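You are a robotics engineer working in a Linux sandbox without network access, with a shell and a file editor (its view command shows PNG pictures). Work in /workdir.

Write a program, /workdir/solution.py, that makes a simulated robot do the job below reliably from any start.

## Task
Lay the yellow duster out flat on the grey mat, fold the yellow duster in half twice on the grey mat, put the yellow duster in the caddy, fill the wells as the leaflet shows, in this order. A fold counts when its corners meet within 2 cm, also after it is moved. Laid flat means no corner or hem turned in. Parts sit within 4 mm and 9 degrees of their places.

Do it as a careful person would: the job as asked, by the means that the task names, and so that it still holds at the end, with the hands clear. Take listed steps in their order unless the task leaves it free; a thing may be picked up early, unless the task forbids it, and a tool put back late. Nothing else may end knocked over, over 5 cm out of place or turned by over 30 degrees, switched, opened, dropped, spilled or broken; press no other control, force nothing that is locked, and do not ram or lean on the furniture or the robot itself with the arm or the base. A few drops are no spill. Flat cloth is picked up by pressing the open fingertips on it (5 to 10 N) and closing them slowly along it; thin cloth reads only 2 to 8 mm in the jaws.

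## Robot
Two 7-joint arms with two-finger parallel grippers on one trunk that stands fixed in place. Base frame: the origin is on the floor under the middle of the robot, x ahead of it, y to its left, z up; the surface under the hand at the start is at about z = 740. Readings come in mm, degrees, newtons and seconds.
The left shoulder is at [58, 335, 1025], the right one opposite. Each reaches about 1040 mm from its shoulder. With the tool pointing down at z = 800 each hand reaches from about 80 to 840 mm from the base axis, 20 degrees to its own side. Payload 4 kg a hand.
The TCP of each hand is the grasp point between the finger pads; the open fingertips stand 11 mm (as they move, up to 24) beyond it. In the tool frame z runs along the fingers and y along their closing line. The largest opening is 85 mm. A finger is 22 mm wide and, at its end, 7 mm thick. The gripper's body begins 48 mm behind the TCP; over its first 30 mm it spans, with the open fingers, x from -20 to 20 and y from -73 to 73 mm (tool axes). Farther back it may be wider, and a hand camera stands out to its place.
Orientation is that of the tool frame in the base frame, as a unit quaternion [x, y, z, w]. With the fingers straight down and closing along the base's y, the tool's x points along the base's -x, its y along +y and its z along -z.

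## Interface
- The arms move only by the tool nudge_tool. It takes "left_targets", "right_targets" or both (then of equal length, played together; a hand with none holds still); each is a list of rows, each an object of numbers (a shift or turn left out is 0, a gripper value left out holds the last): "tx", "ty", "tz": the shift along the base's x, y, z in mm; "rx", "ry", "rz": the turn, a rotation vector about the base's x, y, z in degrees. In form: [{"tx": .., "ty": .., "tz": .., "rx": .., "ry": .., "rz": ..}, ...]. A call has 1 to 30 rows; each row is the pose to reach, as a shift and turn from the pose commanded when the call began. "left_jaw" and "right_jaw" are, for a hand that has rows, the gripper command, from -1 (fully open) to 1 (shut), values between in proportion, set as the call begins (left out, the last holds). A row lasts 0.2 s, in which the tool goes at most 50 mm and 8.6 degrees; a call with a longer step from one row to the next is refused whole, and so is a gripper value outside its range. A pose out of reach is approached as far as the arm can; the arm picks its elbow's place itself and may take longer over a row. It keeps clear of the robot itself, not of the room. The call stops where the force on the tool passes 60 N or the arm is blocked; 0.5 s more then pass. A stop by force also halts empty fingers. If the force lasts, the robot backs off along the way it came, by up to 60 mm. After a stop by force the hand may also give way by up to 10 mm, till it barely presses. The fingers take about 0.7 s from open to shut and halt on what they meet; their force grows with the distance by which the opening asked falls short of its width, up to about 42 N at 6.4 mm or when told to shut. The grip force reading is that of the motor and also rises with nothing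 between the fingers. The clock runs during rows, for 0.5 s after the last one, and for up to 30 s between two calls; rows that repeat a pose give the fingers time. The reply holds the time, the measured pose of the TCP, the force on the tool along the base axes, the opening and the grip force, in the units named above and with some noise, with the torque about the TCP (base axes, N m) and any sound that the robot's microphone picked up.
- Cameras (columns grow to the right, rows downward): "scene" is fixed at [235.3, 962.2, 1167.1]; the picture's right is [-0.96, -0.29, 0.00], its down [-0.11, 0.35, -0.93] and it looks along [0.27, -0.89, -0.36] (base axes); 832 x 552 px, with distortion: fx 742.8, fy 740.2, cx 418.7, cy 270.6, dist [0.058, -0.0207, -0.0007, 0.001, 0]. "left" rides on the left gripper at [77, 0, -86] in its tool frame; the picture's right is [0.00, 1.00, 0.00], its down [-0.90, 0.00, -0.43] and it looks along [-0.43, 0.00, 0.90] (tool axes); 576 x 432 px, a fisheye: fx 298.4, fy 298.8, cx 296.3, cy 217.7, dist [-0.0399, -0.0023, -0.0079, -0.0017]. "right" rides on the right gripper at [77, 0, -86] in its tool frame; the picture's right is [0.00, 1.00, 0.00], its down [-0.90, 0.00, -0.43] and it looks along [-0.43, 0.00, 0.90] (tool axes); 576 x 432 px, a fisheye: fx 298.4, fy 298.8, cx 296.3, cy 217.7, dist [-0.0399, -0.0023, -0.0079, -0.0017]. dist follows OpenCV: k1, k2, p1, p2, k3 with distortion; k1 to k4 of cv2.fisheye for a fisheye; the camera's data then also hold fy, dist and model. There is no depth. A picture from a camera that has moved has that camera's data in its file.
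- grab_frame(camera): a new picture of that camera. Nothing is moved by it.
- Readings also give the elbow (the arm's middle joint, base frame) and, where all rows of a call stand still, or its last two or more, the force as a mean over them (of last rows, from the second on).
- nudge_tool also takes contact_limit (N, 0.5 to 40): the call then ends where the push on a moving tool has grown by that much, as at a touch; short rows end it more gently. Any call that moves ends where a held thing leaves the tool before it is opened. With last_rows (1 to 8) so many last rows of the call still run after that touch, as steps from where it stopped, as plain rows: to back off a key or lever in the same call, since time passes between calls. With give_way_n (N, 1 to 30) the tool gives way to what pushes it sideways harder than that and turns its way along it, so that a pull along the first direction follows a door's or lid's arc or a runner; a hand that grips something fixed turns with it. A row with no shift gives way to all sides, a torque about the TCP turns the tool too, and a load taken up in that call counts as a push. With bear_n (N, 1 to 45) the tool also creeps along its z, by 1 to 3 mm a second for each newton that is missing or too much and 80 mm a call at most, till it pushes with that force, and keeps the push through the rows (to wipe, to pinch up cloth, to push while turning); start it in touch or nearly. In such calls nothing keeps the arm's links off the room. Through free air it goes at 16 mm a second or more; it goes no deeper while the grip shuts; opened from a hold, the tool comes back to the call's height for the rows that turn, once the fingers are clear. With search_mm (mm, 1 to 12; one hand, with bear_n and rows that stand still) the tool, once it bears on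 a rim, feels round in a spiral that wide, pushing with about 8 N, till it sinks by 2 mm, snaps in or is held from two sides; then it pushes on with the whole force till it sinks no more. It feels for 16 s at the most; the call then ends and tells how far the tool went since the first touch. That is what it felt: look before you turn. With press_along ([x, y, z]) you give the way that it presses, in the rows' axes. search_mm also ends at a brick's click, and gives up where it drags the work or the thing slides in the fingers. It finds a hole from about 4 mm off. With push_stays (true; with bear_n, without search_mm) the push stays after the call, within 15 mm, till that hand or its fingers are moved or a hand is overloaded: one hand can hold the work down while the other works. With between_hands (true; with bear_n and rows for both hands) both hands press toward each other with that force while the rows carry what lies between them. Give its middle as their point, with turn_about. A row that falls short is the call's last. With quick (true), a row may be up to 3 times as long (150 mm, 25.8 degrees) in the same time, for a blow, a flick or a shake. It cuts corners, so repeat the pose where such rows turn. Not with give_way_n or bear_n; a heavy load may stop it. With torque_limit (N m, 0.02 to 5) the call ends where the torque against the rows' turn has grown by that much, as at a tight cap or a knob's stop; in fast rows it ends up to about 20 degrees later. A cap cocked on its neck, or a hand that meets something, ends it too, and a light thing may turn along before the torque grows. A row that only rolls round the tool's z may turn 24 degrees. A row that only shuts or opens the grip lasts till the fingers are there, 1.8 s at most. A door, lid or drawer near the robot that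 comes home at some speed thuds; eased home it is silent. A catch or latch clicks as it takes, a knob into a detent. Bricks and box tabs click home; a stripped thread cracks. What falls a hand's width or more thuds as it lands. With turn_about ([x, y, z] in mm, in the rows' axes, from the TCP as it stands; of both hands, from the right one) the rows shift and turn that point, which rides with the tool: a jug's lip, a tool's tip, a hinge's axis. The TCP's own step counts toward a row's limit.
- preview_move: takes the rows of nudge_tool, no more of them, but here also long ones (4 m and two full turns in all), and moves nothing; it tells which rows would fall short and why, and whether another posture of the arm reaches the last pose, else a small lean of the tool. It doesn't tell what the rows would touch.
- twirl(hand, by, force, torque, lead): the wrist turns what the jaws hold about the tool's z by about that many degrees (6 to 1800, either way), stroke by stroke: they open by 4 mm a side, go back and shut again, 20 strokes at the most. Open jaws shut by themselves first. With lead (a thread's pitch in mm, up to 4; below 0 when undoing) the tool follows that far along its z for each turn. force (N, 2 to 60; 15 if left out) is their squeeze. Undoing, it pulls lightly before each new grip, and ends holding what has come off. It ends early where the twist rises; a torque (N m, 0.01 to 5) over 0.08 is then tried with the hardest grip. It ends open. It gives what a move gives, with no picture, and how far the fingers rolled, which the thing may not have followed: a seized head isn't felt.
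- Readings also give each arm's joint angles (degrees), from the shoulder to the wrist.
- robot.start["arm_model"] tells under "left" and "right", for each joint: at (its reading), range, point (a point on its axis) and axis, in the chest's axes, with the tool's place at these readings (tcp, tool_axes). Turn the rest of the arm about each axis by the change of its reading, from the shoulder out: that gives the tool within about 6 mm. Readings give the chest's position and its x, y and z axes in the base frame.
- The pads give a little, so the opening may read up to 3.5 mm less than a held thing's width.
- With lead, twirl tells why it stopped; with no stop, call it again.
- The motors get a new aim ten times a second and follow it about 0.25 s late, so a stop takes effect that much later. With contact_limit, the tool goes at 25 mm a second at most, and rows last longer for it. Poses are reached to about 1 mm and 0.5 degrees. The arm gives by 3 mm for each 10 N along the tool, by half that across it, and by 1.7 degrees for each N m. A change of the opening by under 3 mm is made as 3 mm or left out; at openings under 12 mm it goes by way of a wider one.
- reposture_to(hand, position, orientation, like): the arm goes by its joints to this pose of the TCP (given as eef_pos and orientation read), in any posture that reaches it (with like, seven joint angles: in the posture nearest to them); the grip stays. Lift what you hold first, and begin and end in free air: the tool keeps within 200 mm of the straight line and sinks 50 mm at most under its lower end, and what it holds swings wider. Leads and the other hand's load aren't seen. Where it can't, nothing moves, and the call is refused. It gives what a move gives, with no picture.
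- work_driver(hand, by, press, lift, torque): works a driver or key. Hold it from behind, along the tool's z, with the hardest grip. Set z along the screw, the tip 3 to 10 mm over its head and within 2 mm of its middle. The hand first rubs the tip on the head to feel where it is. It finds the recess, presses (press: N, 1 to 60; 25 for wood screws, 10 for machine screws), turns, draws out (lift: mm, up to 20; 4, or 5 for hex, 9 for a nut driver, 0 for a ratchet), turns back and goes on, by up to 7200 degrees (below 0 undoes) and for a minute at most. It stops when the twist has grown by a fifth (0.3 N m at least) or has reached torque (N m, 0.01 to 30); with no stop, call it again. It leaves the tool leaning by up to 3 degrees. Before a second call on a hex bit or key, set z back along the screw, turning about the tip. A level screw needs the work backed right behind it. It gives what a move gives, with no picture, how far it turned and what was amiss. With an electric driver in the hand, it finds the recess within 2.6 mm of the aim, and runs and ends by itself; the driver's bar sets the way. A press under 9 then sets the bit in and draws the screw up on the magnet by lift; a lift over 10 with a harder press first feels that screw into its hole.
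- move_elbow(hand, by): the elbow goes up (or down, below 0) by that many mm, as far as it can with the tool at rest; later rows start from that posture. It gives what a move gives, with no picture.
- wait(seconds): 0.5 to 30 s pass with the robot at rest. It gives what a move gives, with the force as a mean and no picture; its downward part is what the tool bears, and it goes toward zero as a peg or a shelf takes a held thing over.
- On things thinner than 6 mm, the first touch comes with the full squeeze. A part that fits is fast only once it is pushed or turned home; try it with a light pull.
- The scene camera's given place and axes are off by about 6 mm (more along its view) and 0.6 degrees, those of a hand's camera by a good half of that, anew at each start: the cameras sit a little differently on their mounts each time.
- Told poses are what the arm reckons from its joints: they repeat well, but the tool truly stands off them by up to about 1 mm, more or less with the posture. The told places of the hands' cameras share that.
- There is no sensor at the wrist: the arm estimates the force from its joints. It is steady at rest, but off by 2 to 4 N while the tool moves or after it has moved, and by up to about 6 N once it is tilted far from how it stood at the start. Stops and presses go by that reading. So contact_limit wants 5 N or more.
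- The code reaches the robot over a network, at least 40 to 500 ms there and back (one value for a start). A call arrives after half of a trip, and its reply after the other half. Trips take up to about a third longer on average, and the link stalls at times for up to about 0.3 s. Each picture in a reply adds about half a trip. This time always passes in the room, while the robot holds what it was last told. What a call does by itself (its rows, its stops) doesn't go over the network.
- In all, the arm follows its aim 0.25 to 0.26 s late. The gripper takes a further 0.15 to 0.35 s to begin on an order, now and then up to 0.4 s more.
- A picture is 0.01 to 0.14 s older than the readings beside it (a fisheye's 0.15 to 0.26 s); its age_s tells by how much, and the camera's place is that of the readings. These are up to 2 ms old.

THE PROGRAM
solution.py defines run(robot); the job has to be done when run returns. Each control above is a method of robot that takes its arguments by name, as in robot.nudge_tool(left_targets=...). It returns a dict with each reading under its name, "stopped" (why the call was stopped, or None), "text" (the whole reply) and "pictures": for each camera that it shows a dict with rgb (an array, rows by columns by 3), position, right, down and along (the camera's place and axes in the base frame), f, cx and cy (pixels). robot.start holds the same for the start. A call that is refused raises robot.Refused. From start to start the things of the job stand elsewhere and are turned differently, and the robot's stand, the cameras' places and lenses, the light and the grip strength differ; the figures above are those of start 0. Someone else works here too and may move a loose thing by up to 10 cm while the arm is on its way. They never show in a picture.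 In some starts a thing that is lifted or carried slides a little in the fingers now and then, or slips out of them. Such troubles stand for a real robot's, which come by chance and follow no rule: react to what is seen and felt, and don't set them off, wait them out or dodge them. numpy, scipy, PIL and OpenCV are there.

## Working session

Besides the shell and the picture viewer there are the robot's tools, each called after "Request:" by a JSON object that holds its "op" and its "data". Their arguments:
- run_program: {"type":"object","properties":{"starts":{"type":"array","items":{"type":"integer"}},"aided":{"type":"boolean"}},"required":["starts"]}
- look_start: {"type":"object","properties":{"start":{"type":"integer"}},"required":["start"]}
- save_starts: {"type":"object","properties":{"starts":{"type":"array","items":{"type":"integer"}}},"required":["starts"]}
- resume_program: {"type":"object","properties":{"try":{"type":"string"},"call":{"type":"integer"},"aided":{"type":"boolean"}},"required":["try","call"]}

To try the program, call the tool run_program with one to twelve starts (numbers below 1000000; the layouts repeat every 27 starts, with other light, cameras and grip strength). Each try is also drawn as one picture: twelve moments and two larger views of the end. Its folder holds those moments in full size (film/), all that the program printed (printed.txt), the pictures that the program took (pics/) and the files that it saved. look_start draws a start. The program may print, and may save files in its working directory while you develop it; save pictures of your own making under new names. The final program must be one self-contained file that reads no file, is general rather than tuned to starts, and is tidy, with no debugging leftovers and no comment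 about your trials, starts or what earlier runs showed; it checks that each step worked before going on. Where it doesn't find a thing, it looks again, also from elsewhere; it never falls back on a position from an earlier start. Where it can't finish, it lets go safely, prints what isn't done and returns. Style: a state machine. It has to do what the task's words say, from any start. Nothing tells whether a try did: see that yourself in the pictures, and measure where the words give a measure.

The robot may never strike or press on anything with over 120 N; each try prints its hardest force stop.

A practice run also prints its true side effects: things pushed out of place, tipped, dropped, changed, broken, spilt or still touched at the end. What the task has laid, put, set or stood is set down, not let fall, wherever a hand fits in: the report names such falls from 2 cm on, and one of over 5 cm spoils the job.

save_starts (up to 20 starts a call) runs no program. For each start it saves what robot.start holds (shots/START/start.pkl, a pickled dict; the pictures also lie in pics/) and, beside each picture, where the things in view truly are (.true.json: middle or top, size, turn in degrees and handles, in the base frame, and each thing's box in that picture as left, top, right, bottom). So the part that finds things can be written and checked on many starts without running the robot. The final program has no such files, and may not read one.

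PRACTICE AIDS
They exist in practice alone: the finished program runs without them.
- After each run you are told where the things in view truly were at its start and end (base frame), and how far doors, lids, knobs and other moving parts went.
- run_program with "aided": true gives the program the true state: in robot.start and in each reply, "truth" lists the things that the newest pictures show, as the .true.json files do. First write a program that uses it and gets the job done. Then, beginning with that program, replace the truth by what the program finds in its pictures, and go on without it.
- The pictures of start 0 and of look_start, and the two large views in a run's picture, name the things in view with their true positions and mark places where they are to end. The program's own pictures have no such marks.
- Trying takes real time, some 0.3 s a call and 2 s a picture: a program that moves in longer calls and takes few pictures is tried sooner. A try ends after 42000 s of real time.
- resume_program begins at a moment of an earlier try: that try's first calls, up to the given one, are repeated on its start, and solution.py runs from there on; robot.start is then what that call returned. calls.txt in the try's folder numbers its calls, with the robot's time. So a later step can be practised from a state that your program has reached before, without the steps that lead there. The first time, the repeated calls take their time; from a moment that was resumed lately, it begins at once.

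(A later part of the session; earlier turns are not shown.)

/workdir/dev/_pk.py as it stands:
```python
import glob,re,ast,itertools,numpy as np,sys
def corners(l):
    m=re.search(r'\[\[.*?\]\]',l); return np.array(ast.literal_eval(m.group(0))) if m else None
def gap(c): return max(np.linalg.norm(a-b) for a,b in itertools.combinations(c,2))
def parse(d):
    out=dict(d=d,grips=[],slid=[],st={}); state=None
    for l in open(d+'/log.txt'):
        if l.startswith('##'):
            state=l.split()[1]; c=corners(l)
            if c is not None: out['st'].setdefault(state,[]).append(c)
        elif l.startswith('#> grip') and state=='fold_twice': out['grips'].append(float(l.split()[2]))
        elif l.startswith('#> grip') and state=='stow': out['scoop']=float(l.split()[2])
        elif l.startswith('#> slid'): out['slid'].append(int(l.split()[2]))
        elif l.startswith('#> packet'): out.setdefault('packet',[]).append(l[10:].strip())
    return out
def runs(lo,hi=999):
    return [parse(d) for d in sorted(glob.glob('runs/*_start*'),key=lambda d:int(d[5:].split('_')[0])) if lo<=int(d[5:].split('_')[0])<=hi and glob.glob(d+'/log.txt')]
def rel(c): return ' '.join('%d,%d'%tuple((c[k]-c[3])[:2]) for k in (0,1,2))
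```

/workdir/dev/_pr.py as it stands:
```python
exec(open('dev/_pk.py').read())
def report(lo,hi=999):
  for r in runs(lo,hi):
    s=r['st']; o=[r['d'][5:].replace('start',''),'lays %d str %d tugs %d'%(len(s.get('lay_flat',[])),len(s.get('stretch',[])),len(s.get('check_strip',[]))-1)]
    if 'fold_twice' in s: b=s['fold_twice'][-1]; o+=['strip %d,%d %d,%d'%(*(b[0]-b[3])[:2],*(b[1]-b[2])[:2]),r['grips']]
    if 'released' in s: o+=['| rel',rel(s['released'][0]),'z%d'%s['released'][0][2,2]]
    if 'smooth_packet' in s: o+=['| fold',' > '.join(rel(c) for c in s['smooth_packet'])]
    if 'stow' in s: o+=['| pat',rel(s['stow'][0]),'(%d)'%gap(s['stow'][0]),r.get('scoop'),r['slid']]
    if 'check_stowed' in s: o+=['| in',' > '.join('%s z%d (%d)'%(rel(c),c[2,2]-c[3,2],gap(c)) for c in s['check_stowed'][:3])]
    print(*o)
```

Request:
{"op": "run_program", "data": {"starts": [782,783,784,785,786,787,788,789,790,791,792,793], "aided": true}}

```text
start 782: the program ran to its end; ended at 409 s after 206 calls; force stops 0; side effects: none; picture: runs/135_start782/film.png
truly, at the start (base frame, mm): yellow duster middle [759.0, -430.0, 741.0], its own corners [[909.0, -593.0, 740.0], [921.0, -291.0, 742.0], [618.0, -273.0, 745.0], [606.0, -575.0, 741.0]], 100% lying open; grey mat top [544.0, -118.0, 744.0], turned -92.0 degrees; caddy top [467.0, 214.0, 746.0], turned -93.0 degrees; caddy middle [516.0, 212.0, 755.0], turned -93.0 degrees; silver paint bottle middle [574.0, 425.0, 783.0], turned 177.0 degrees; gold paint bottle middle [643.0, 483.0, 783.0], turned 122.0 degrees; black paint bottle middle [526.0, 419.0, 783.0], turned 74.0 degrees; white glue bottle middle [647.0, 400.0, 792.0], turned -121.0 degrees; red paint dauber middle [443.0,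 482.0, 776.0], turned -163.0 degrees; blue paint dauber middle [548.0, 344.0, 751.0], turned -176.0 degrees; green paint dauber middle [390.0, 426.0, 776.0], turned -105.0 degrees; orange paint dauber middle [547.0, 488.0, 776.0], turned 114.0 degrees; grey mat middle [544.0, -118.0, 742.0], turned -92.0 degrees; bottle board middle [515.0, 438.0, 743.0], turned -88.0 degrees; caddy leaflet middle [869.0, 203.0, 873.0], turned -91.0 degrees
truly, at the end (base frame, mm): yellow duster middle [463.0, 222.0, 749.0], its own corners [[527.0, 137.0, 747.0], [528.0, 143.0, 748.0], [526.0, 146.0, 756.0], [525.0, 146.0, 747.0]], 27% lying open; grey mat top [544.0, -118.0, 744.0], turned -92.0 degrees; caddy top [467.0, 214.0, 746.0], turned -93.0 degrees; caddy middle [516.0, 212.0, 755.0], turned -93.0 degrees; silver paint bottle middle [574.0, 425.0, 783.0], turned 177.0 degrees; gold paint bottle middle [643.0, 483.0, 783.0], turned 122.0 degrees; black paint bottle middle [526.0, 419.0, 783.0], turned 74.0 degrees; white glue bottle middle [647.0, 400.0, 792.0], turned -121.0 degrees; red paint dauber middle [443.0, 483.0, 776.0], turned -163.0 degrees; blue paint dauber middle [548.0, 344.0, 751.0], turned -176.0 degrees; green paint dauber middle [390.0, 426.0, 776.0], turned -105.0 degrees; orange paint dauber middle [547.0, 488.0, 776.0], turned 114.0 degrees; bottle board middle [515.0, 438.0, 743.0], turned -88.0 degrees; grey mat middle [544.0, -118.0, 742.0], turned -92.0 degrees; caddy leaflet middle [869.0, 203.0, 873.0], turned -91.0 degrees

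start 783: the program ran to its end; ended at 389 s after 211 calls; force stops 0; side effects: none; picture: runs/135_start783/film.png
truly, at the start (base frame, mm): yellow duster middle [739.0, -464.0, 741.0], its own corners [[927.0, -582.0, 741.0], [858.0, -287.0, 742.0], [561.0, -350.0, 744.0], [630.0, -644.0, 738.0]], 100% lying open; grey mat top [545.0, -170.0, 744.0], turned -91.0 degrees; caddy top [466.0, 158.0, 746.0], turned -89.0 degrees; caddy middle [515.0, 158.0, 755.0], turned -89.0 degrees; silver paint bottle middle [384.0, 324.0, 783.0], turned 54.0 degrees; gold paint bottle middle [563.0, 388.0, 783.0], turned -92.0 degrees; black paint bottle middle [565.0, 322.0, 783.0], turned 179.0 degrees; white glue bottle middle [426.0, 380.0, 792.0], turned -155.0 degrees; red paint dauber middle [505.0, 299.0, 776.0], turned -138.0 degrees; blue paint dauber middle [513.0, 457.0, 751.0], turned 176.0 degrees; green paint dauber middle [411.0, 445.0, 770.0], turned -172.0 degrees; orange paint dauber middle [483.0, 378.0, 776.0], turned -108.0 degrees; grey mat middle [545.0, -170.0, 742.0], turned -91.0 degrees; bottle board middle [523.0, 361.0, 743.0], turned -93.0 degrees
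truly, at the end (base frame, mm): yellow duster middle [466.0, 163.0, 749.0], its own corners [[535.0, 80.0, 747.0], [534.0, 86.0, 748.0], [535.0, 94.0, 752.0], [533.0, 92.0, 747.0]], 27% lying open; grey mat top [546.0, -169.0, 744.0], turned -91.0 degrees; caddy top [466.0, 158.0, 746.0], turned -89.0 degrees; caddy middle [515.0, 158.0, 755.0], turned -89.0 degrees; silver paint bottle middle [384.0, 324.0, 783.0], turned 54.0 degrees; gold paint bottle middle [563.0, 388.0, 783.0], turned -92.0 degrees; black paint bottle middle [565.0, 322.0, 783.0], turned 179.0 degrees; white glue bottle middle [426.0, 380.0, 792.0], turned -155.0 degrees; red paint dauber middle [505.0, 299.0, 776.0], turned -138.0 degrees; blue paint dauber middle [513.0, 457.0, 751.0], turned 176.0 degrees; green paint dauber middle [411.0, 445.0, 770.0], turned -172.0 degrees; orange paint dauber middle [483.0, 378.0, 776.0], turned -108.0 degrees; bottle board middle [523.0, 361.0, 743.0], turned -93.0 degrees; grey mat middle [546.0, -169.0, 742.0], turned -91.0 degrees; caddy leaflet middle [871.0, 126.0, 873.0], turned -99.0 degrees

start 784: the program ran to its end; ended at 935 s after 567 calls; force stops 0; side effects: none; picture: runs/135_start784/film.png
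truly, at the start (base frame, mm): yellow duster middle [610.0, -315.0, 741.0], its own corners [[812.0, -406.0, 741.0], [704.0, -124.0, 742.0], [419.0, -227.0, 741.0], [527.0, -496.0, 724.0]], 100% lying open; grey mat top [445.0, -8.0, 744.0], turned -94.0 degrees; caddy top [381.0, 320.0, 746.0], turned -90.0 degrees; caddy middle [430.0, 320.0, 755.0], turned -90.0 degrees; silver paint bottle middle [367.0, 637.0, 755.0], turned 178.0 degrees; gold paint bottle middle [548.0, 549.0, 783.0], turned -95.0 degrees; black paint bottle middle [460.0, 585.0, 783.0], turned 9.0 degrees; white glue bottle middle [543.0, 485.0, 792.0], turned -95.0 degrees; red paint dauber middle [366.0, 445.0, 766.0], turned -9.0 degrees; blue paint dauber middle [396.0, 503.0, 776.0], turned 39.0 degrees; green paint dauber middle [268.0, 599.0, 751.0], turned 86.0 degrees; orange paint dauber middle [386.0, 562.0, 776.0], turned -119.0 degrees; grey mat middle [445.0, -8.0, 742.0], turned -94.0 degrees; bottle board middle [441.0, 526.0, 743.0], turned -95.0 degrees
truly, at the end (base frame, mm): yellow duster middle [379.0, 324.0, 749.0], its own corners [[446.0, 245.0, 749.0], [452.0, 251.0, 749.0], [450.0, 254.0, 757.0], [444.0, 252.0, 747.0]], 27% lying open; grey mat top [445.0, -8.0, 744.0], turned -94.0 degrees; caddy top [381.0, 320.0, 746.0], turned -90.0 degrees; caddy middle [430.0, 320.0, 755.0], turned -90.0 degrees; silver paint bottle middle [367.0, 637.0, 755.0], turned 178.0 degrees; gold paint bottle middle [548.0, 549.0, 783.0], turned -95.0 degrees; black paint bottle middle [460.0, 585.0, 783.0], turned 9.0 degrees; white glue bottle middle [543.0, 485.0, 792.0], turned -95.0 degrees; red paint dauber middle [366.0, 445.0, 766.0], turned -9.0 degrees; blue paint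 dauber middle [396.0, 503.0, 776.0], turned 39.0 degrees; green paint dauber middle [268.0, 599.0, 751.0], turned 86.0 degrees; orange paint dauber middle [386.0, 562.0, 776.0], turned -119.0 degrees; bottle board middle [441.0, 526.0, 743.0], turned -95.0 degrees; caddy leaflet middle [762.0, 305.0, 873.0], turned -89.0 degrees; grey mat middle [445.0, -8.0, 742.0], turned -94.0 degrees
fold_once: the crease is not in the duster's middle

start 785: the program ran to its end; ended at 452 s after 200 calls; force stops 0; side effects: none; picture: runs/135_start785/film.png
truly, at the start (base frame, mm): yellow duster middle [649.0, -411.0, 741.0], its own corners [[855.0, -490.0, 741.0], [731.0, -215.0, 745.0], [453.0, -335.0, 741.0], [577.0, -594.0, 723.0]], 100% lying open; grey mat top [545.0, -109.0, 744.0], turned -89.0 degrees; caddy top [459.0, 209.0, 746.0], turned -90.0 degrees; caddy middle [508.0, 209.0, 755.0], turned -90.0 degrees; silver paint bottle middle [592.0, 531.0, 755.0], turned -2.0 degrees; gold paint bottle middle [659.0, 533.0, 755.0], turned -1.0 degrees; black paint bottle middle [522.0, 456.0, 783.0], turned 90.0 degrees; white glue bottle middle [667.0, 365.0, 792.0], turned -117.0 degrees; red paint dauber middle [717.0, 472.0, 751.0], turned -79.0 degrees; blue paint dauber middle [469.0, 439.0, 776.0], turned 22.0 degrees; green paint dauber middle [434.0, 388.0, 776.0], turned -89.0 degrees; orange paint dauber middle [363.0, 394.0, 751.0], turned -85.0 degrees; bottle board middle [538.0, 422.0, 743.0], turned -89.0 degrees; grey mat middle [545.0, -109.0, 742.0], turned -89.0 degrees; caddy leaflet middle [854.0, 225.0, 873.0], turned -89.0 degrees
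truly, at the end (base frame, mm): yellow duster middle [457.0, 214.0, 749.0], its own corners [[524.0, 133.0, 750.0], [524.0, 139.0, 751.0], [520.0, 140.0, 756.0], [521.0, 142.0, 749.0]], 27% lying open; grey mat top [545.0, -109.0, 744.0], turned -89.0 degrees; caddy top [459.0, 209.0, 746.0], turned -90.0 degrees; caddy middle [508.0, 209.0, 755.0], turned -90.0 degrees; silver paint bottle middle [592.0, 531.0, 755.0], turned -2.0 degrees; gold paint bottle middle [659.0, 533.0, 755.0], turned -1.0 degrees; black paint bottle middle [522.0, 456.0, 783.0], turned 90.0 degrees; white glue bottle middle [667.0, 365.0, 792.0], turned -117.0 degrees; red paint dauber middle [717.0, 472.0, 751.0], turned -79.0 degrees; blue paint dauber middle [469.0, 439.0, 776.0], turned 22.0 degrees; green paint dauber middle [434.0, 388.0, 776.0], turned -89.0 degrees; orange paint dauber middle [363.0, 394.0, 751.0], turned -85.0 degrees; bottle board middle [538.0, 422.0, 743.0], turned -89.0 degrees; caddy leaflet middle [854.0, 225.0, 873.0], turned -89.0 degrees; grey mat middle [545.0, -109.0, 742.0], turned -89.0 degrees

start 786: the program ran to its end; ended at 416 s after 200 calls; force stops 0; side effects: none; picture: runs/135_start786/film.png
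truly, at the start (base frame, mm): yellow duster middle [668.0, -354.0, 741.0], its own corners [[882.0, -410.0, 741.0], [727.0, -150.0, 742.0], [465.0, -300.0, 741.0], [616.0, -549.0, 727.0]], 100% lying open; grey mat top [488.0, -52.0, 744.0], turned -92.0 degrees; caddy top [438.0, 261.0, 746.0], turned -87.0 degrees; caddy middle [487.0, 264.0, 755.0], turned -87.0 degrees; silver paint bottle middle [381.0, 506.0, 783.0], turned -108.0 degrees; gold paint bottle middle [593.0, 572.0, 755.0], turned 179.0 degrees; black paint bottle middle [662.0, 438.0, 755.0], turned 93.0 degrees; white glue bottle middle [572.0, 455.0, 792.0], turned -84.0 degrees; red paint dauber middle [290.0, 506.0, 751.0], turned -89.0 degrees; blue paint dauber middle [506.0, 497.0, 776.0], turned -174.0 degrees; green paint dauber middle [305.0, 419.0, 751.0], turned 90.0 degrees; orange paint dauber middle [528.0, 586.0, 751.0], turned 178.0 degrees; grey mat middle [488.0, -52.0, 742.0], turned -92.0 degrees; bottle board middle [480.0, 470.0, 743.0], turned -90.0 degrees; caddy leaflet middle [822.0, 271.0, 873.0], turned -100.0 degrees
truly, at the end (base frame, mm): yellow duster middle [437.0, 268.0, 749.0], its own corners [[508.0, 189.0, 747.0], [513.0, 199.0, 748.0], [510.0, 201.0, 755.0], [507.0, 201.0, 747.0]], 27% lying open; grey mat top [488.0, -53.0, 744.0], turned -92.0 degrees; caddy top [438.0, 261.0, 746.0], turned -87.0 degrees; caddy middle [487.0, 264.0, 755.0], turned -87.0 degrees; silver paint bottle middle [381.0, 506.0, 783.0], turned -108.0 degrees; gold paint bottle middle [593.0, 572.0, 755.0], turned 179.0 degrees; black paint bottle middle [662.0, 438.0, 755.0], turned 93.0 degrees; white glue bottle middle [572.0, 455.0, 792.0], turned -84.0 degrees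; red paint dauber middle [290.0, 506.0, 751.0], turned -89.0 degrees; blue paint dauber middle [506.0, 497.0, 776.0], turned -174.0 degrees; green paint dauber middle [305.0, 419.0, 751.0], turned 90.0 degrees; orange paint dauber middle [528.0, 586.0, 751.0], turned 178.0 degrees; bottle board middle [480.0, 470.0, 743.0], turned -90.0 degrees; caddy leaflet middle [822.0, 271.0, 873.0], turned -100.0 degrees; grey mat middle [488.0, -53.0, 742.0], turned -92.0 degrees

start 787: the program ran to its end; ended at 571 s after 270 calls; force stops 0; side effects: none; picture: runs/135_start787/film.png
truly, at the start (base frame, mm): yellow duster middle [841.0, -373.0, 740.0], its own corners [[994.0, -534.0, 741.0], [1001.0, -232.0, 742.0], [698.0, -219.0, 741.0], [690.0, -521.0, 741.0]], 100% lying open; grey mat top [635.0, -36.0, 744.0], turned -90.0 degrees; caddy top [581.0, 270.0, 746.0], turned -90.0 degrees; caddy middle [630.0, 270.0, 755.0], turned -90.0 degrees; silver paint bottle middle [824.0, 424.0, 755.0], turned 91.0 degrees; gold paint bottle middle [724.0, 511.0, 783.0], turned 76.0 degrees; black paint bottle middle [653.0, 533.0, 783.0], turned -126.0 degrees; white glue bottle middle [486.0, 496.0, 792.0], turned 146.0 degrees; red paint dauber middle [534.0, 386.0, 770.0], turned 103.0 degrees; blue paint dauber middle [526.0, 446.0, 776.0], turned 13.0 degrees; green paint dauber middle [452.0, 444.0, 751.0], turned -96.0 degrees; orange paint dauber middle [694.0, 386.0, 770.0], turned 22.0 degrees; bottle board middle [630.0, 470.0, 743.0], turned -90.0 degrees; grey mat middle [635.0, -36.0, 742.0], turned -90.0 degrees
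truly, at the end (base frame, mm): yellow duster middle [580.0, 279.0, 749.0], its own corners [[650.0, 199.0, 747.0], [650.0, 205.0, 748.0], [647.0, 207.0, 755.0], [645.0, 207.0, 747.0]], 26% lying open; grey mat top [636.0, -36.0, 744.0], turned -90.0 degrees; caddy top [581.0, 270.0, 746.0], turned -90.0 degrees; caddy middle [630.0, 270.0, 755.0], turned -90.0 degrees; silver paint bottle middle [824.0, 424.0, 755.0], turned 91.0 degrees; gold paint bottle middle [724.0, 511.0, 783.0], turned 76.0 degrees; black paint bottle middle [653.0, 533.0, 783.0], turned -126.0 degrees; white glue bottle middle [486.0, 496.0, 792.0], turned 146.0 degrees; red paint dauber middle [534.0, 386.0, 770.0], turned 103.0 degrees; blue paint dauber middle [526.0, 446.0, 776.0], turned 13.0 degrees; green paint dauber middle [452.0, 444.0, 751.0], turned -96.0 degrees; orange paint dauber middle [694.0, 386.0, 770.0], turned 22.0 degrees; bottle board middle [630.0, 470.0, 743.0], turned -90.0 degrees; caddy leaflet middle [950.0, 232.0, 873.0], turned -93.0 degrees; grey mat middle [636.0, -36.0, 742.0], turned -90.0 degrees
fold_once: the crease is not in the duster's middle

start 788: the program ran to its end; ended at 778 s after 414 calls; force stops 0; side effects: none; picture: runs/135_start788/film.png
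truly, at the start (base frame, mm): yellow duster middle [663.0, -317.0, 741.0], its own corners [[849.0, -437.0, 741.0], [784.0, -142.0, 742.0], [486.0, -201.0, 741.0], [551.0, -496.0, 737.0]], 100% lying open; grey mat top [533.0, -8.0, 744.0], turned -90.0 degrees; caddy top [499.0, 313.0, 746.0], turned -87.0 degrees; caddy middle [548.0, 316.0, 755.0], turned -87.0 degrees; silver paint bottle middle [499.0, 631.0, 755.0], turned -2.0 degrees; gold paint bottle middle [613.0, 535.0, 783.0], turned -123.0 degrees; black paint bottle middle [568.0, 466.0, 783.0], turned 18.0 degrees; white glue bottle middle [656.0, 466.0, 792.0], turned 77.0 degrees; red paint dauber middle [564.0, 521.0, 776.0], turned 51.0 degrees; blue paint dauber middle [422.0, 580.0, 776.0], turned 170.0 degrees; green paint dauber middle [491.0, 473.0, 776.0], turned 153.0 degrees; orange paint dauber middle [350.0, 482.0, 751.0], turned -84.0 degrees; bottle board middle [530.0, 520.0, 743.0], turned -90.0 degrees; grey mat middle [533.0, -8.0, 742.0], turned -90.0 degrees; caddy leaflet middle [830.0, 340.0, 873.0], turned -90.0 degrees
truly, at the end (base frame, mm): yellow duster middle [498.0, 316.0, 749.0], its own corners [[574.0, 244.0, 751.0], [572.0, 249.0, 751.0], [571.0, 250.0, 756.0], [570.0, 247.0, 749.0]], 27% lying open; grey mat top [533.0, -8.0, 744.0], turned -90.0 degrees; caddy top [499.0, 313.0, 746.0], turned -87.0 degrees; caddy middle [548.0, 316.0, 755.0], turned -87.0 degrees; silver paint bottle middle [499.0, 631.0, 755.0], turned -2.0 degrees; gold paint bottle middle [613.0, 535.0, 783.0], turned -123.0 degrees; black paint bottle middle [568.0, 466.0, 783.0], turned 18.0 degrees; white glue bottle middle [656.0, 466.0, 792.0], turned 77.0 degrees; red paint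 dauber middle [564.0, 521.0, 776.0], turned 51.0 degrees; blue paint dauber middle [422.0, 580.0, 776.0], turned 170.0 degrees; green paint dauber middle [491.0, 473.0, 776.0], turned 153.0 degrees; orange paint dauber middle [350.0, 482.0, 751.0], turned -84.0 degrees; caddy leaflet middle [834.0, 340.0, 873.0], turned -89.0 degrees; bottle board middle [530.0, 520.0, 743.0], turned -90.0 degrees; grey mat middle [533.0, -8.0, 742.0], turned -90.0 degrees

start 789: the program ran to its end; ended at 329 s after 161 calls; force stops 0; side effects: sk mat was pushed out of place; picture: runs/135_start789/film.png
truly, at the start (base frame, mm): yellow duster middle [724.0, -471.0, 740.0], its own corners [[910.0, -592.0, 741.0], [846.0, -296.0, 742.0], [548.0, -355.0, 741.0], [613.0, -649.0, 736.0]], 100% lying open; grey mat top [541.0, -152.0, 744.0], turned -87.0 degrees; caddy top [467.0, 170.0, 746.0], turned -92.0 degrees; caddy middle [516.0, 168.0, 755.0], turned -92.0 degrees; silver paint bottle middle [371.0, 411.0, 755.0], turned -93.0 degrees; gold paint bottle middle [651.0, 418.0, 783.0], turned -175.0 degrees; black paint bottle middle [549.0, 432.0, 783.0], turned -51.0 degrees; white glue bottle middle [650.0, 322.0, 792.0], turned 84.0 degrees; red paint dauber middle [376.0, 324.0, 751.0], turned -91.0 degrees; blue paint dauber middle [602.0, 330.0, 776.0], turned 96.0 degrees; green paint dauber middle [472.0, 345.0, 776.0], turned 34.0 degrees; orange paint dauber middle [459.0, 411.0, 776.0], turned 13.0 degrees; grey mat middle [541.0, -152.0, 742.0], turned -87.0 degrees; bottle board middle [560.0, 376.0, 743.0], turned -93.0 degrees
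truly, at the end (base frame, mm): yellow duster middle [534.0, -173.0, 756.0], its own corners [[419.0, -311.0, 741.0], [641.0, -132.0, 745.0], [635.0, -21.0, 745.0], [495.0, -273.0, 746.0]], 34% lying open; grey mat top [519.0, -98.0, 744.0], turned -89.0 degrees; caddy top [470.0, 184.0, 746.0], turned -89.0 degrees; caddy middle [519.0, 185.0, 755.0], turned -89.0 degrees; silver paint bottle middle [371.0, 411.0, 755.0], turned -93.0 degrees; gold paint bottle middle [651.0, 418.0, 783.0], turned -175.0 degrees; black paint bottle middle [549.0, 432.0, 783.0], turned -51.0 degrees; white glue bottle middle [650.0, 322.0, 792.0], turned 84.0 degrees; red paint dauber middle [376.0, 324.0, 751.0], turned -91.0 degrees; blue paint dauber middle [602.0, 330.0, 776.0], turned 96.0 degrees; green paint dauber middle [472.0, 345.0, 776.0], turned 34.0 degrees; orange paint dauber middle [459.0, 411.0, 776.0], turned 13.0 degrees; grey mat middle [519.0, -98.0, 742.0], turned -89.0 degrees; caddy leaflet middle [874.0, 185.0, 873.0], turned -94.0 degrees; bottle board middle [560.0, 376.0, 743.0], turned -93.0 degrees
fold_once: the left hand does not hold the duster
lay_flat: the duster's left edge is not spread out
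stretch: reposture_to was refused: it found no way there; nothing moved

start 790: the program ran to its end; ended at 347 s after 183 calls; force stops 0; side effects: none; picture: runs/135_start790/film.png
truly, at the start (base frame, mm): yellow duster middle [687.0, -351.0, 741.0], its own corners [[878.0, -463.0, 741.0], [801.0, -171.0, 742.0], [506.0, -242.0, 741.0], [583.0, -535.0, 740.0]], 100% lying open; grey mat top [482.0, -50.0, 744.0], turned -92.0 degrees; caddy top [437.0, 276.0, 746.0], turned -91.0 degrees; caddy middle [486.0, 275.0, 755.0], turned -91.0 degrees; silver paint bottle middle [515.0, 438.0, 783.0], turned -90.0 degrees; gold paint bottle middle [584.0, 473.0, 783.0], turned -135.0 degrees; black paint bottle middle [482.0, 582.0, 755.0], turned -178.0 degrees; white glue bottle middle [464.0, 429.0, 792.0], turned 159.0 degrees; red paint dauber middle [337.0, 417.0, 776.0], turned -123.0 degrees; blue paint dauber middle [340.0, 508.0, 776.0], turned 118.0 degrees; green paint dauber middle [662.0, 419.0, 751.0], turned 90.0 degrees; orange paint dauber middle [402.0, 527.0, 776.0], turned 140.0 degrees; grey mat middle [482.0, -50.0, 742.0], turned -92.0 degrees; bottle board middle [480.0, 470.0, 743.0], turned -90.0 degrees; caddy leaflet middle [795.0, 300.0, 873.0], turned -88.0 degrees
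truly, at the end (base frame, mm): yellow duster middle [436.0, 286.0, 749.0], its own corners [[504.0, 200.0, 747.0], [493.0, 203.0, 748.0], [495.0, 210.0, 754.0], [501.0, 212.0, 747.0]], 27% lying open; grey mat top [483.0, -50.0, 744.0], turned -92.0 degrees; caddy top [437.0, 276.0, 746.0], turned -91.0 degrees; caddy middle [486.0, 275.0, 755.0], turned -91.0 degrees; silver paint bottle middle [515.0, 438.0, 783.0], turned -90.0 degrees; gold paint bottle middle [584.0, 473.0, 783.0], turned -135.0 degrees; black paint bottle middle [482.0, 582.0, 755.0], turned -178.0 degrees; white glue bottle middle [464.0, 429.0, 792.0], turned 159.0 degrees; red paint dauber middle [337.0, 417.0, 776.0], turned -123.0 degrees; blue paint dauber middle [340.0, 508.0, 776.0], turned 118.0 degrees; green paint dauber middle [662.0, 419.0, 751.0], turned 90.0 degrees; orange paint dauber middle [402.0, 527.0, 776.0], turned 140.0 degrees; bottle board middle [480.0, 470.0, 743.0], turned -90.0 degrees; caddy leaflet middle [795.0, 300.0, 873.0], turned -88.0 degrees; grey mat middle [483.0, -50.0, 742.0], turned -92.0 degrees

start 791: the program ran to its end; ended at 442 s after 200 calls; force stops 0; side effects: none; picture: runs/135_start791/film.png
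truly, at the start (base frame, mm): yellow duster middle [806.0, -322.0, 741.0], its own corners [[1006.0, -413.0, 741.0], [899.0, -130.0, 742.0], [618.0, -243.0, 741.0], [726.0, -499.0, 765.0]], 100% lying open; grey mat top [632.0, -6.0, 744.0], turned -91.0 degrees; caddy top [561.0, 310.0, 746.0], turned -87.0 degrees; caddy middle [610.0, 313.0, 755.0], turned -87.0 degrees; silver paint bottle middle [665.0, 536.0, 783.0], turned -173.0 degrees; gold paint bottle middle [767.0, 496.0, 783.0], turned -158.0 degrees; black paint bottle middle [643.0, 587.0, 783.0], turned 135.0 degrees; white glue bottle middle [618.0, 492.0, 792.0], turned -92.0 degrees; red paint dauber middle [442.0, 541.0, 751.0], turned 89.0 degrees; blue paint dauber middle [574.0, 434.0, 751.0], turned -114.0 degrees; green paint dauber middle [720.0, 442.0, 766.0], turned -137.0 degrees; orange paint dauber middle [553.0, 528.0, 776.0], turned -152.0 degrees; bottle board middle [623.0, 524.0, 743.0], turned -87.0 degrees; grey mat middle [632.0, -6.0, 742.0], turned -91.0 degrees
truly, at the end (base frame, mm): yellow duster middle [562.0, 312.0, 749.0], its own corners [[636.0, 235.0, 747.0], [636.0, 240.0, 749.0], [636.0, 247.0, 756.0], [631.0, 244.0, 747.0]], 26% lying open; grey mat top [633.0, -6.0, 744.0], turned -91.0 degrees; caddy top [561.0, 310.0, 746.0], turned -87.0 degrees; caddy middle [610.0, 313.0, 755.0], turned -87.0 degrees; silver paint bottle middle [665.0, 536.0, 783.0], turned -173.0 degrees; gold paint bottle middle [767.0, 496.0, 783.0], turned -158.0 degrees; black paint bottle middle [643.0, 587.0, 783.0], turned 135.0 degrees; white glue bottle middle [618.0, 492.0, 792.0], turned -92.0 degrees; red paint dauber middle [442.0, 541.0, 751.0], turned 89.0 degrees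; blue paint dauber middle [574.0, 434.0, 751.0], turned -114.0 degrees; green paint dauber middle [720.0, 442.0, 766.0], turned -137.0 degrees; orange paint dauber middle [553.0, 528.0, 776.0], turned -152.0 degrees; bottle board middle [623.0, 524.0, 743.0], turned -87.0 degrees; grey mat middle [633.0, -6.0, 742.0], turned -91.0 degrees; caddy leaflet middle [973.0, 221.0, 873.0], turned -102.0 degrees

start 792: the program ran to its end; ended at 335 s after 180 calls; force stops 0; side effects: none; picture: runs/135_start792/film.png
truly, at the start (base frame, mm): yellow duster middle [714.0, -509.0, 741.0], its own corners [[901.0, -627.0, 741.0], [831.0, -332.0, 742.0], [535.0, -398.0, 741.0], [627.0, -639.0, 768.0]], 100% lying open; grey mat top [588.0, -143.0, 744.0], turned -90.0 degrees; caddy top [540.0, 159.0, 746.0], turned -90.0 degrees; caddy middle [589.0, 159.0, 755.0], turned -90.0 degrees; silver paint bottle middle [627.0, 378.0, 783.0], turned 75.0 degrees; gold paint bottle middle [518.0, 357.0, 783.0], turned -142.0 degrees; black paint bottle middle [614.0, 430.0, 783.0], turned 176.0 degrees; white glue bottle middle [695.0, 343.0, 792.0], turned 29.0 degrees; red paint dauber middle [422.0, 399.0, 751.0], turned 85.0 degrees; blue paint dauber middle [469.0, 442.0, 776.0], turned 94.0 degrees; green paint dauber middle [737.0, 434.0, 770.0], turned 46.0 degrees; orange paint dauber middle [625.0, 326.0, 776.0], turned -13.0 degrees; bottle board middle [598.0, 376.0, 743.0], turned -99.0 degrees; grey mat middle [588.0, -143.0, 742.0], turned -90.0 degrees
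truly, at the end (base frame, mm): yellow duster middle [536.0, 167.0, 749.0], its own corners [[605.0, 86.0, 747.0], [604.0, 90.0, 749.0], [599.0, 92.0, 755.0], [601.0, 95.0, 747.0]], 26% lying open; grey mat top [588.0, -143.0, 744.0], turned -90.0 degrees; caddy top [540.0, 159.0, 746.0], turned -90.0 degrees; caddy middle [589.0, 159.0, 755.0], turned -90.0 degrees; silver paint bottle middle [627.0, 378.0, 783.0], turned 75.0 degrees; gold paint bottle middle [518.0, 357.0, 783.0], turned -142.0 degrees; black paint bottle middle [614.0, 430.0, 783.0], turned 176.0 degrees; white glue bottle middle [695.0, 343.0, 792.0], turned 29.0 degrees; red paint dauber middle [422.0, 399.0, 751.0], turned 85.0 degrees; blue paint dauber middle [469.0, 442.0, 776.0], turned 94.0 degrees; green paint dauber middle [737.0, 434.0, 770.0], turned 46.0 degrees; orange paint dauber middle [625.0, 326.0, 776.0], turned -13.0 degrees; bottle board middle [598.0, 376.0, 743.0], turned -99.0 degrees; caddy leaflet middle [903.0, 184.0, 873.0], turned -90.0 degrees; grey mat middle [588.0, -143.0, 742.0], turned -90.0 degrees

start 793: the program ran to its end; ended at 389 s after 180 calls; force stops 0; side effects: none; picture: runs/135_start793/film.png
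truly, at the start (base frame, mm): yellow duster middle [681.0, -390.0, 741.0], its own corners [[900.0, -426.0, 741.0], [719.0, -183.0, 742.0], [473.0, -359.0, 741.0], [657.0, -496.0, 749.0]], 100% lying open; grey mat top [497.0, -66.0, 744.0], turned -87.0 degrees; caddy top [411.0, 263.0, 746.0], turned -96.0 degrees; caddy middle [460.0, 258.0, 755.0], turned -96.0 degrees; silver paint bottle middle [453.0, 573.0, 755.0], turned -3.0 degrees; gold paint bottle middle [533.0, 435.0, 783.0], turned -100.0 degrees; black paint bottle middle [560.0, 504.0, 783.0], turned -108.0 degrees; white glue bottle middle [701.0, 447.0, 757.0], turned -94.0 degrees; red paint dauber middle [385.0, 460.0, 776.0], turned -145.0 degrees; blue paint dauber middle [322.0, 512.0, 770.0], turned -168.0 degrees; green paint dauber middle [361.0, 417.0, 776.0], turned -72.0 degrees; orange paint dauber middle [383.0, 521.0, 776.0], turned 82.0 degrees; bottle board middle [480.0, 470.0, 743.0], turned -90.0 degrees; grey mat middle [497.0, -66.0, 742.0], turned -87.0 degrees; caddy leaflet middle [819.0, 188.0, 873.0], turned -84.0 degrees
truly, at the end (base frame, mm): yellow duster middle [411.0, 274.0, 750.0], its own corners [[471.0, 187.0, 747.0], [482.0, 195.0, 748.0], [478.0, 198.0, 756.0], [464.0, 200.0, 747.0]], 27% lying open; grey mat top [497.0, -66.0, 744.0], turned -87.0 degrees; caddy top [411.0, 263.0, 746.0], turned -96.0 degrees; caddy middle [460.0, 258.0, 755.0], turned -96.0 degrees; silver paint bottle middle [453.0, 573.0, 755.0], turned -3.0 degrees; gold paint bottle middle [533.0, 435.0, 783.0], turned -100.0 degrees; black paint bottle middle [560.0, 504.0, 783.0], turned -108.0 degrees; white glue bottle middle [701.0, 447.0, 757.0], turned -94.0 degrees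; red paint dauber middle [385.0, 460.0, 776.0], turned -145.0 degrees; blue paint dauber middle [322.0, 512.0, 770.0], turned -168.0 degrees; green paint dauber middle [361.0, 417.0, 776.0], turned -72.0 degrees; orange paint dauber middle [383.0, 521.0, 776.0], turned 82.0 degrees; bottle board middle [480.0, 470.0, 743.0], turned -90.0 degrees; grey mat middle [497.0, -66.0, 742.0], turned -87.0 degrees; caddy leaflet middle [819.0, 188.0, 873.0], turned -84.0 degrees
```

```bash
cd /workdir && python -c "exec(open('dev/_pr.py').read()); report(135)"; grep -h "^!!" runs/135*/log.txt
```

```text
135_792 lays 1 str 2 tugs 0 strip 2,-13 5,-6 [2.7] | rel 2,-15 4,-14 -1,-8 z14 | fold 2,-15 4,-14 -1,-8 | pat 2,-15 4,-15 -2,-12 (15) 2.4 [9, 7] | in 3,-9 3,-3 -2,1 z13 (16) > 4,-9 3,-5 -2,-3 z8 (11)
135_786 lays 1 str 2 tugs 1 strip -4,-15 1,-6 [3.5] | rel -2,-19 3,-11 2,-4 z15 | fold -2,-19 3,-11 2,-4 | pat -3,-21 4,-13 1,-10 (21) 1.9 [11, 11] | in 1,-12 6,-1 3,4 z13 (20) > 1,-12 6,-2 3,0 z8 (14)
135_784 lays 4 str 22 tugs 1 strip -2,-10 0,-5 [3.2] | rel -2,-14 5,-5 3,3 z17 | fold -2,-14 5,-5 3,3 | pat -2,-14 4,-6 2,-2 (18) 1.9 [3, 4] | in 2,-7 9,4 5,7 z14 (19) > 2,-7 8,0 6,3 z10 (13)
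135_791 lays 1 str 2 tugs 1 strip 1,-12 0,-3 [4.0] | rel 1,-15 2,-9 2,2 z17 | fold 1,-15 2,-9 2,2 | pat 0,-17 1,-13 1,-5 (17) 2.3 [6, 6] | in 6,-9 5,-2 4,6 z12 (19) > 6,-9 6,-4 5,3 z9 (15)
135_790 lays 1 str 2 tugs 0 strip 2,-13 4,-6 [6.6] | rel 1,-14 -13,-9 -11,1 z15 | fold 1,-14 -13,-9 -11,1 | pat 1,-15 -13,-14 -11,-6 (19) 2.0 [14, 15] | in 4,-12 -7,-9 -6,1 z11 (19) > 4,-12 -7,-10 -6,-3 z7 (15)
135_789 lays 2 str 8 tugs -1
135_783 lays 1 str 2 tugs 1 strip -1,-9 -1,-3 [3.2] | rel 1,-13 1,-11 2,1 z8 | fold 1,-13 1,-11 2,1 | pat 0,-15 0,-15 2,-2 (15) 2.2 [12, 13] | in 1,-12 0,-6 3,8 z6 (20) > 2,-11 1,-6 2,3 z5 (14)
135_785 lays 1 str 2 tugs 1 strip -2,-10 3,-6 [3.2] | rel 0,-13 3,-9 -2,-1 z19 | fold 0,-13 3,-9 -2,-1 | pat -1,-13 2,-9 -3,-8 (13) 2.4 [4, 5] | in 2,-8 4,0 0,2 z9 (12) > 3,-9 3,-3 -1,-2 z7 (10)
135_787 lays 1 str 4 tugs 1 strip 1,-11 0,-2 [3.5] | rel 2,-14 4,-10 2,-1 z17 | fold 2,-14 4,-10 2,-1 | pat 2,-14 4,-11 1,-7 (14) 2.4 [6, 6] | in 4,-8 5,-2 3,3 z11 (15) > 5,-8 5,-2 2,0 z8 (11)
135_782 lays 1 str 2 tugs 1 strip -2,-10 2,-4 [3.3] | rel -1,-14 1,-8 1,1 z18 | fold -1,-14 2,-8 1,1 | pat -1,-14 2,-12 0,-8 (14) 2.4 [7, 8] | in 2,-9 3,-2 1,2 z13 (17) > 2,-9 3,-3 1,0 z9 (12)
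135_793 lays 1 str 2 tugs 0 strip 4,-13 2,-3 [3.6] | rel 4,-15 6,-10 2,-1 z19 | fold 4,-15 11,-14 0,-19 > 4,-15 12,-13 2,-17 | pat 4,-15 12,-13 2,-17 (21) 7.2 [14, 12] | in 8,-13 18,-5 17,1 z13 (21) > 7,-14 18,-6 14,-3 z9 (19)
135_788 lays 3 str 16 tugs 2 strip 1,-5 1,-2 [3.6] | rel 2,-6 0,-4 -2,2 z18 | fold 2,-6 0,-4 -2,2 | pat 3,-6 -1,-7 -1,-2 (9) 2.3 [0, 0] | in 5,-3 3,3 2,6 z9 (11) > 4,-3 2,2 1,3 z7 (8)
!! fold_once the crease is not in the duster's middle
!! fold_once the crease is not in the duster's middle
!! fold_once the left hand does not hold the duster
!! lay_flat the duster's left edge is not spread out
!! stretch reposture_to was refused: it found no way there; nothing moved
```

```bash
cd /workdir && grep "^##\|^#>\|^!!" runs/135_start789/log.txt | cut -c1-130; awk '/^## fold_once/{f=1} f{print} /^## recover/{exit}' runs/135_start789/log.txt | sed 's/ q\[[^]]*\]//g' | cut -c1-150
```

```text
## survey 0 [[345, -459, -3], [297, -160, -2], [-4, -203, -3], [46, -500, -8]] top 2 open 1.00
## find_duster 11 [[341, -462, -3], [295, -163, -2], [-6, -203, -3], [41, -501, -8]] top 2 open 1.00
## clear_corners 13 [[341, -462, -3], [295, -163, -2], [-6, -203, -3], [41, -501, -8]] top 2 open 1.00
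## lay_flat 13 [[341, -462, -3], [295, -163, -2], [-6, -203, -3], [41, -501, -8]] top 2 open 1.00
## check_flat 40 [[168, -108, 1], [145, 156, 1], [-129, 185, 24], [-136, -105, 1]] top 26 open 0.92
#> [274. 298. 301. 302.] [14. 20. 11.  6.] 0.859
## stretch 47 [[168, -108, 1], [145, 156, 1], [-129, 185, 24], [-136, -105, 1]] top 26 open 0.92
## check_flat 53 [[154, -168, 1], [143, 131, 6], [-152, 133, 11], [-149, -167, 1]] top 11 open 1.00
#> [298. 300. 304. 301.] [8. 5. 4. 7.] 0.957
## stretch 60 [[154, -168, 1], [143, 131, 6], [-152, 133, 11], [-149, -167, 1]] top 11 open 1.00
## check_flat 65 [[160, -155, 1], [150, 146, 3], [-149, 145, 3], [-143, -157, 1]] top 4 open 1.00
#> [301. 299. 300. 300.] [10.  5.  2.  8.] 0.954
## fold_once 68 [[160, -155, 1], [150, 146, 3], [-149, 145, 3], [-143, -157, 1]] top 4 open 1.00
#> crease [ 1.5 -4. ] 5.6 1.9
!! fold_once the left hand does not hold the duster
## recover_duster 90 [[122, -196, 56], [82, 62, 1], [62, 78, 9], [21, -147, 61]] top 190 open 0.22
## check_flat 97 [[79, -213, -3], [82, 62, 1], [73, 73, 17], [115, -186, 1]] top 66 open 0.32
#> [282. 110. 268.  45.] [ 76.  -3. 110.  -0.] 0.267
## stretch 102 [[79, -213, -3], [82, 62, 1], [73, 73, 17], [115, -186, 1]] top 66 open 0.32
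## check_flat 108 [[-143, -157, -1], [19, 79, 1], [6, 117, 1], [-112, -132, 10]] top 45 open 0.34
#> [299. 134. 306.  39.] [ 93.   0. 112.   0.] 0.285
## stretch 111 [[-143, -157, -1], [19, 79, 1], [6, 117, 1], [-112, -132, 10]] top 45 open 0.34
## check_flat 116 [[90, -170, -3], [75, 95, 9], [127, 148, 1], [96, -127, 15]] top 38 open 0.29
#> [309. 111. 300.  37.] [91. -0. 79.  0.] 0.248
## stretch 119 [[90, -170, -3], [75, 95, 9], [127, 148, 1], [96, -127, 15]] top 38 open 0.29
## check_flat 125 [[-147, -152, -3], [24, 81, 1], [-20, 165, 1], [-101, -98, 2]] top 41 open 0.34
#> [326. 120. 296.  40.] [ 72.   2. 123.  -1.] 0.284
## stretch 132 [[-147, -152, -3], [24, 81, 1], [-20, 165, 1], [-101, -98, 2]] top 41 open 0.34
## check_flat 137 [[112, -176, -3], [101, 81, 1], [137, 153, 1], [95, -124, 9]] top 38 open 0.30
#> [315. 111. 309.  41.] [103.   2.  73.   0.] 0.255
## lay_flat 140 [[112, -176, -3], [101, 81, 1], [137, 153, 1], [95, -124, 9]] top 39 open 0.30
!! lay_flat the duster's left edge is not spread out
## recover_duster 140 [[112, -176, -3], [101, 81, 1], [137, 153, 1], [95, -124, 9]] top 39 open 0.30
## check_flat 144 [[112, -176, -3], [101, 81, 1], [137, 153, 1], [95, -124, 9]] top 39 open 0.30
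#> [316. 111. 310.  40.] [103.   2.  73.   0.] 0.255
## stretch 147 [[112, -176, -3], [101, 81, 1], [137, 153, 1], [95, -124, 9]] top 39 open 0.30
## check_flat 153 [[-132, -152, -3], [101, 13, 1], [101, 125, 1], [-54, -118, 2]] top 39 open 0.34
#> [154. 116. 305. 231.] [  3.   3. 111.  59.] 0.273
## stretch 156 [[-132, -152, -3], [101, 13, 1], [101, 125, 1], [-54, -118, 2]] top 39 open 0.34
!! stretch reposture_to was refused: it found no way there; nothing moved
## end 160 [[-132, -152, -3], [101, 13, 1], [101, 125, 1], [-54, -118, 2]] top 39 open 0.34
## fold_once 68 [[160, -155, 1], [150, 146, 3], [-149, 145, 3], [-143, -157, 1]] top 4 open 1.00
69 nudge t151 l p[536, -20, 817] F[0, 1, 0] w46.1 g0 r p[558, -287, 816] F[0, 1, 1] w46.1 g0  
70 nudge t152 l p[535, -21, 769] F[-1, 0, 1] w46.1 g0 r p[558, -288, 769] F[0, 0, 0] w46.1 g0  
71 nudge t154 l p[535, -21, 767] F[-2, 3, 9] w46.4 g2 r p[558, -288, 766] F[-2, 0, 10] w46.7 g2  
72 nudge t156 l p[535, -21, 768] F[0, 2, 8] w42.9 g3 r p[559, -288, 768] F[-1, 0, 10] w42.4 g4  
73 nudge t157 l p[535, -22, 768] F[-3, 0, 10] w38.1 g4 r p[559, -288, 768] F[0, 1, 9] w38.1 g5  
74 nudge t159 l p[535, -22, 768] F[-3, 0, 9] w33.3 g4 r p[559, -288, 767] F[-1, 1, 11] w41.6 g5  
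75 nudge t160 l p[536, -22, 769] F[-2, 0, 9] w28.0 g3 r p[559, -288, 769] F[-2, 0, 10] w28.0 g3  
76 nudge t161 l p[534, -22, 769] F[-3, 0, 8] w23.2 g3 r p[558, -288, 769] F[-3, 0, 10] w23.2 g4  
77 nudge t162 l p[534, -22, 769] F[-3, 2, 10] w18.9 g4 r p[559, -288, 770] F[-1, 0, 8] w17.9 g2  
78 nudge t164 l p[536, -22, 770] F[0, 0, 9] w14.4 g4 r p[559, -288, 769] F[0, 0, 9] w14.1 g3  
79 nudge t170 l p[536, -22, 770] F[2, 2, 9] w6.7 g7 r p[559, -288, 769] F[-1, 1, 10] w1.9 g28  
80 nudge t170 l p[536, -22, 770] F[2, 1, 4] w6.7 g6 r p[559, -288, 769] F[0, 1, 5] w1.9 g28  
81 nudge t172 l p[535, -21, 770] F[2, 0, 2] w6.4 g5 r p[558, -288, 772] F[0, 2, 0] w1.9 g28  
82 nudge t173 l p[534, -21, 772] F[0, -2, 2] w6.1 g3  
83 nudge t174 l p[534, -21, 772] F[0, -2, 2] w6.1 g4  
84 nudge t180 l p[534, -21, 772] F[0, -2, 2] w5.6 g4  
85 look left [[144, -159, 1], [132, 142, 3], [-134, 142, 4], [-122, -159, 1]] top 16 open 0.91
86 look right [[144, -159, 1], [132, 142, 3], [-134, 142, 4], [-122, -159, 1]] top 16 open 0.91
87 nudge t182 l p[535, -21, 793] F[0, -1, 0] w5.6 g3 r p[558, -288, 792] F[1, 4, 1] w1.9 g27  
#> crease [ 1.5 -4. ] 5.6 1.9
88 nudge t185 l p[613, -15, 944] F[-1, -1, 0] w5.6 g3 r p[630, -283, 946] F[1, 1, 0] w1.9 g28  
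89 nudge t186 l p[613, -15, 948] F[1, -2, -1] w5.6 g3 r p[629, -285, 946] F[0, 3, 0] w1.9 g28  
90 nudge t187 l p[613, -11, 944] F[1, -1, 2] w0.0 g13 r p[630, -288, 946] F[1, 1, 0] w1.9 g28 stopped in row 1 (left hand): the held thing left the to
!! fold_once the left hand does not hold the duster
## recover_duster 90 [[122, -196, 56], [82, 62, 1], [62, 78, 9], [21, -147, 61]] top 190 open 0.22
```

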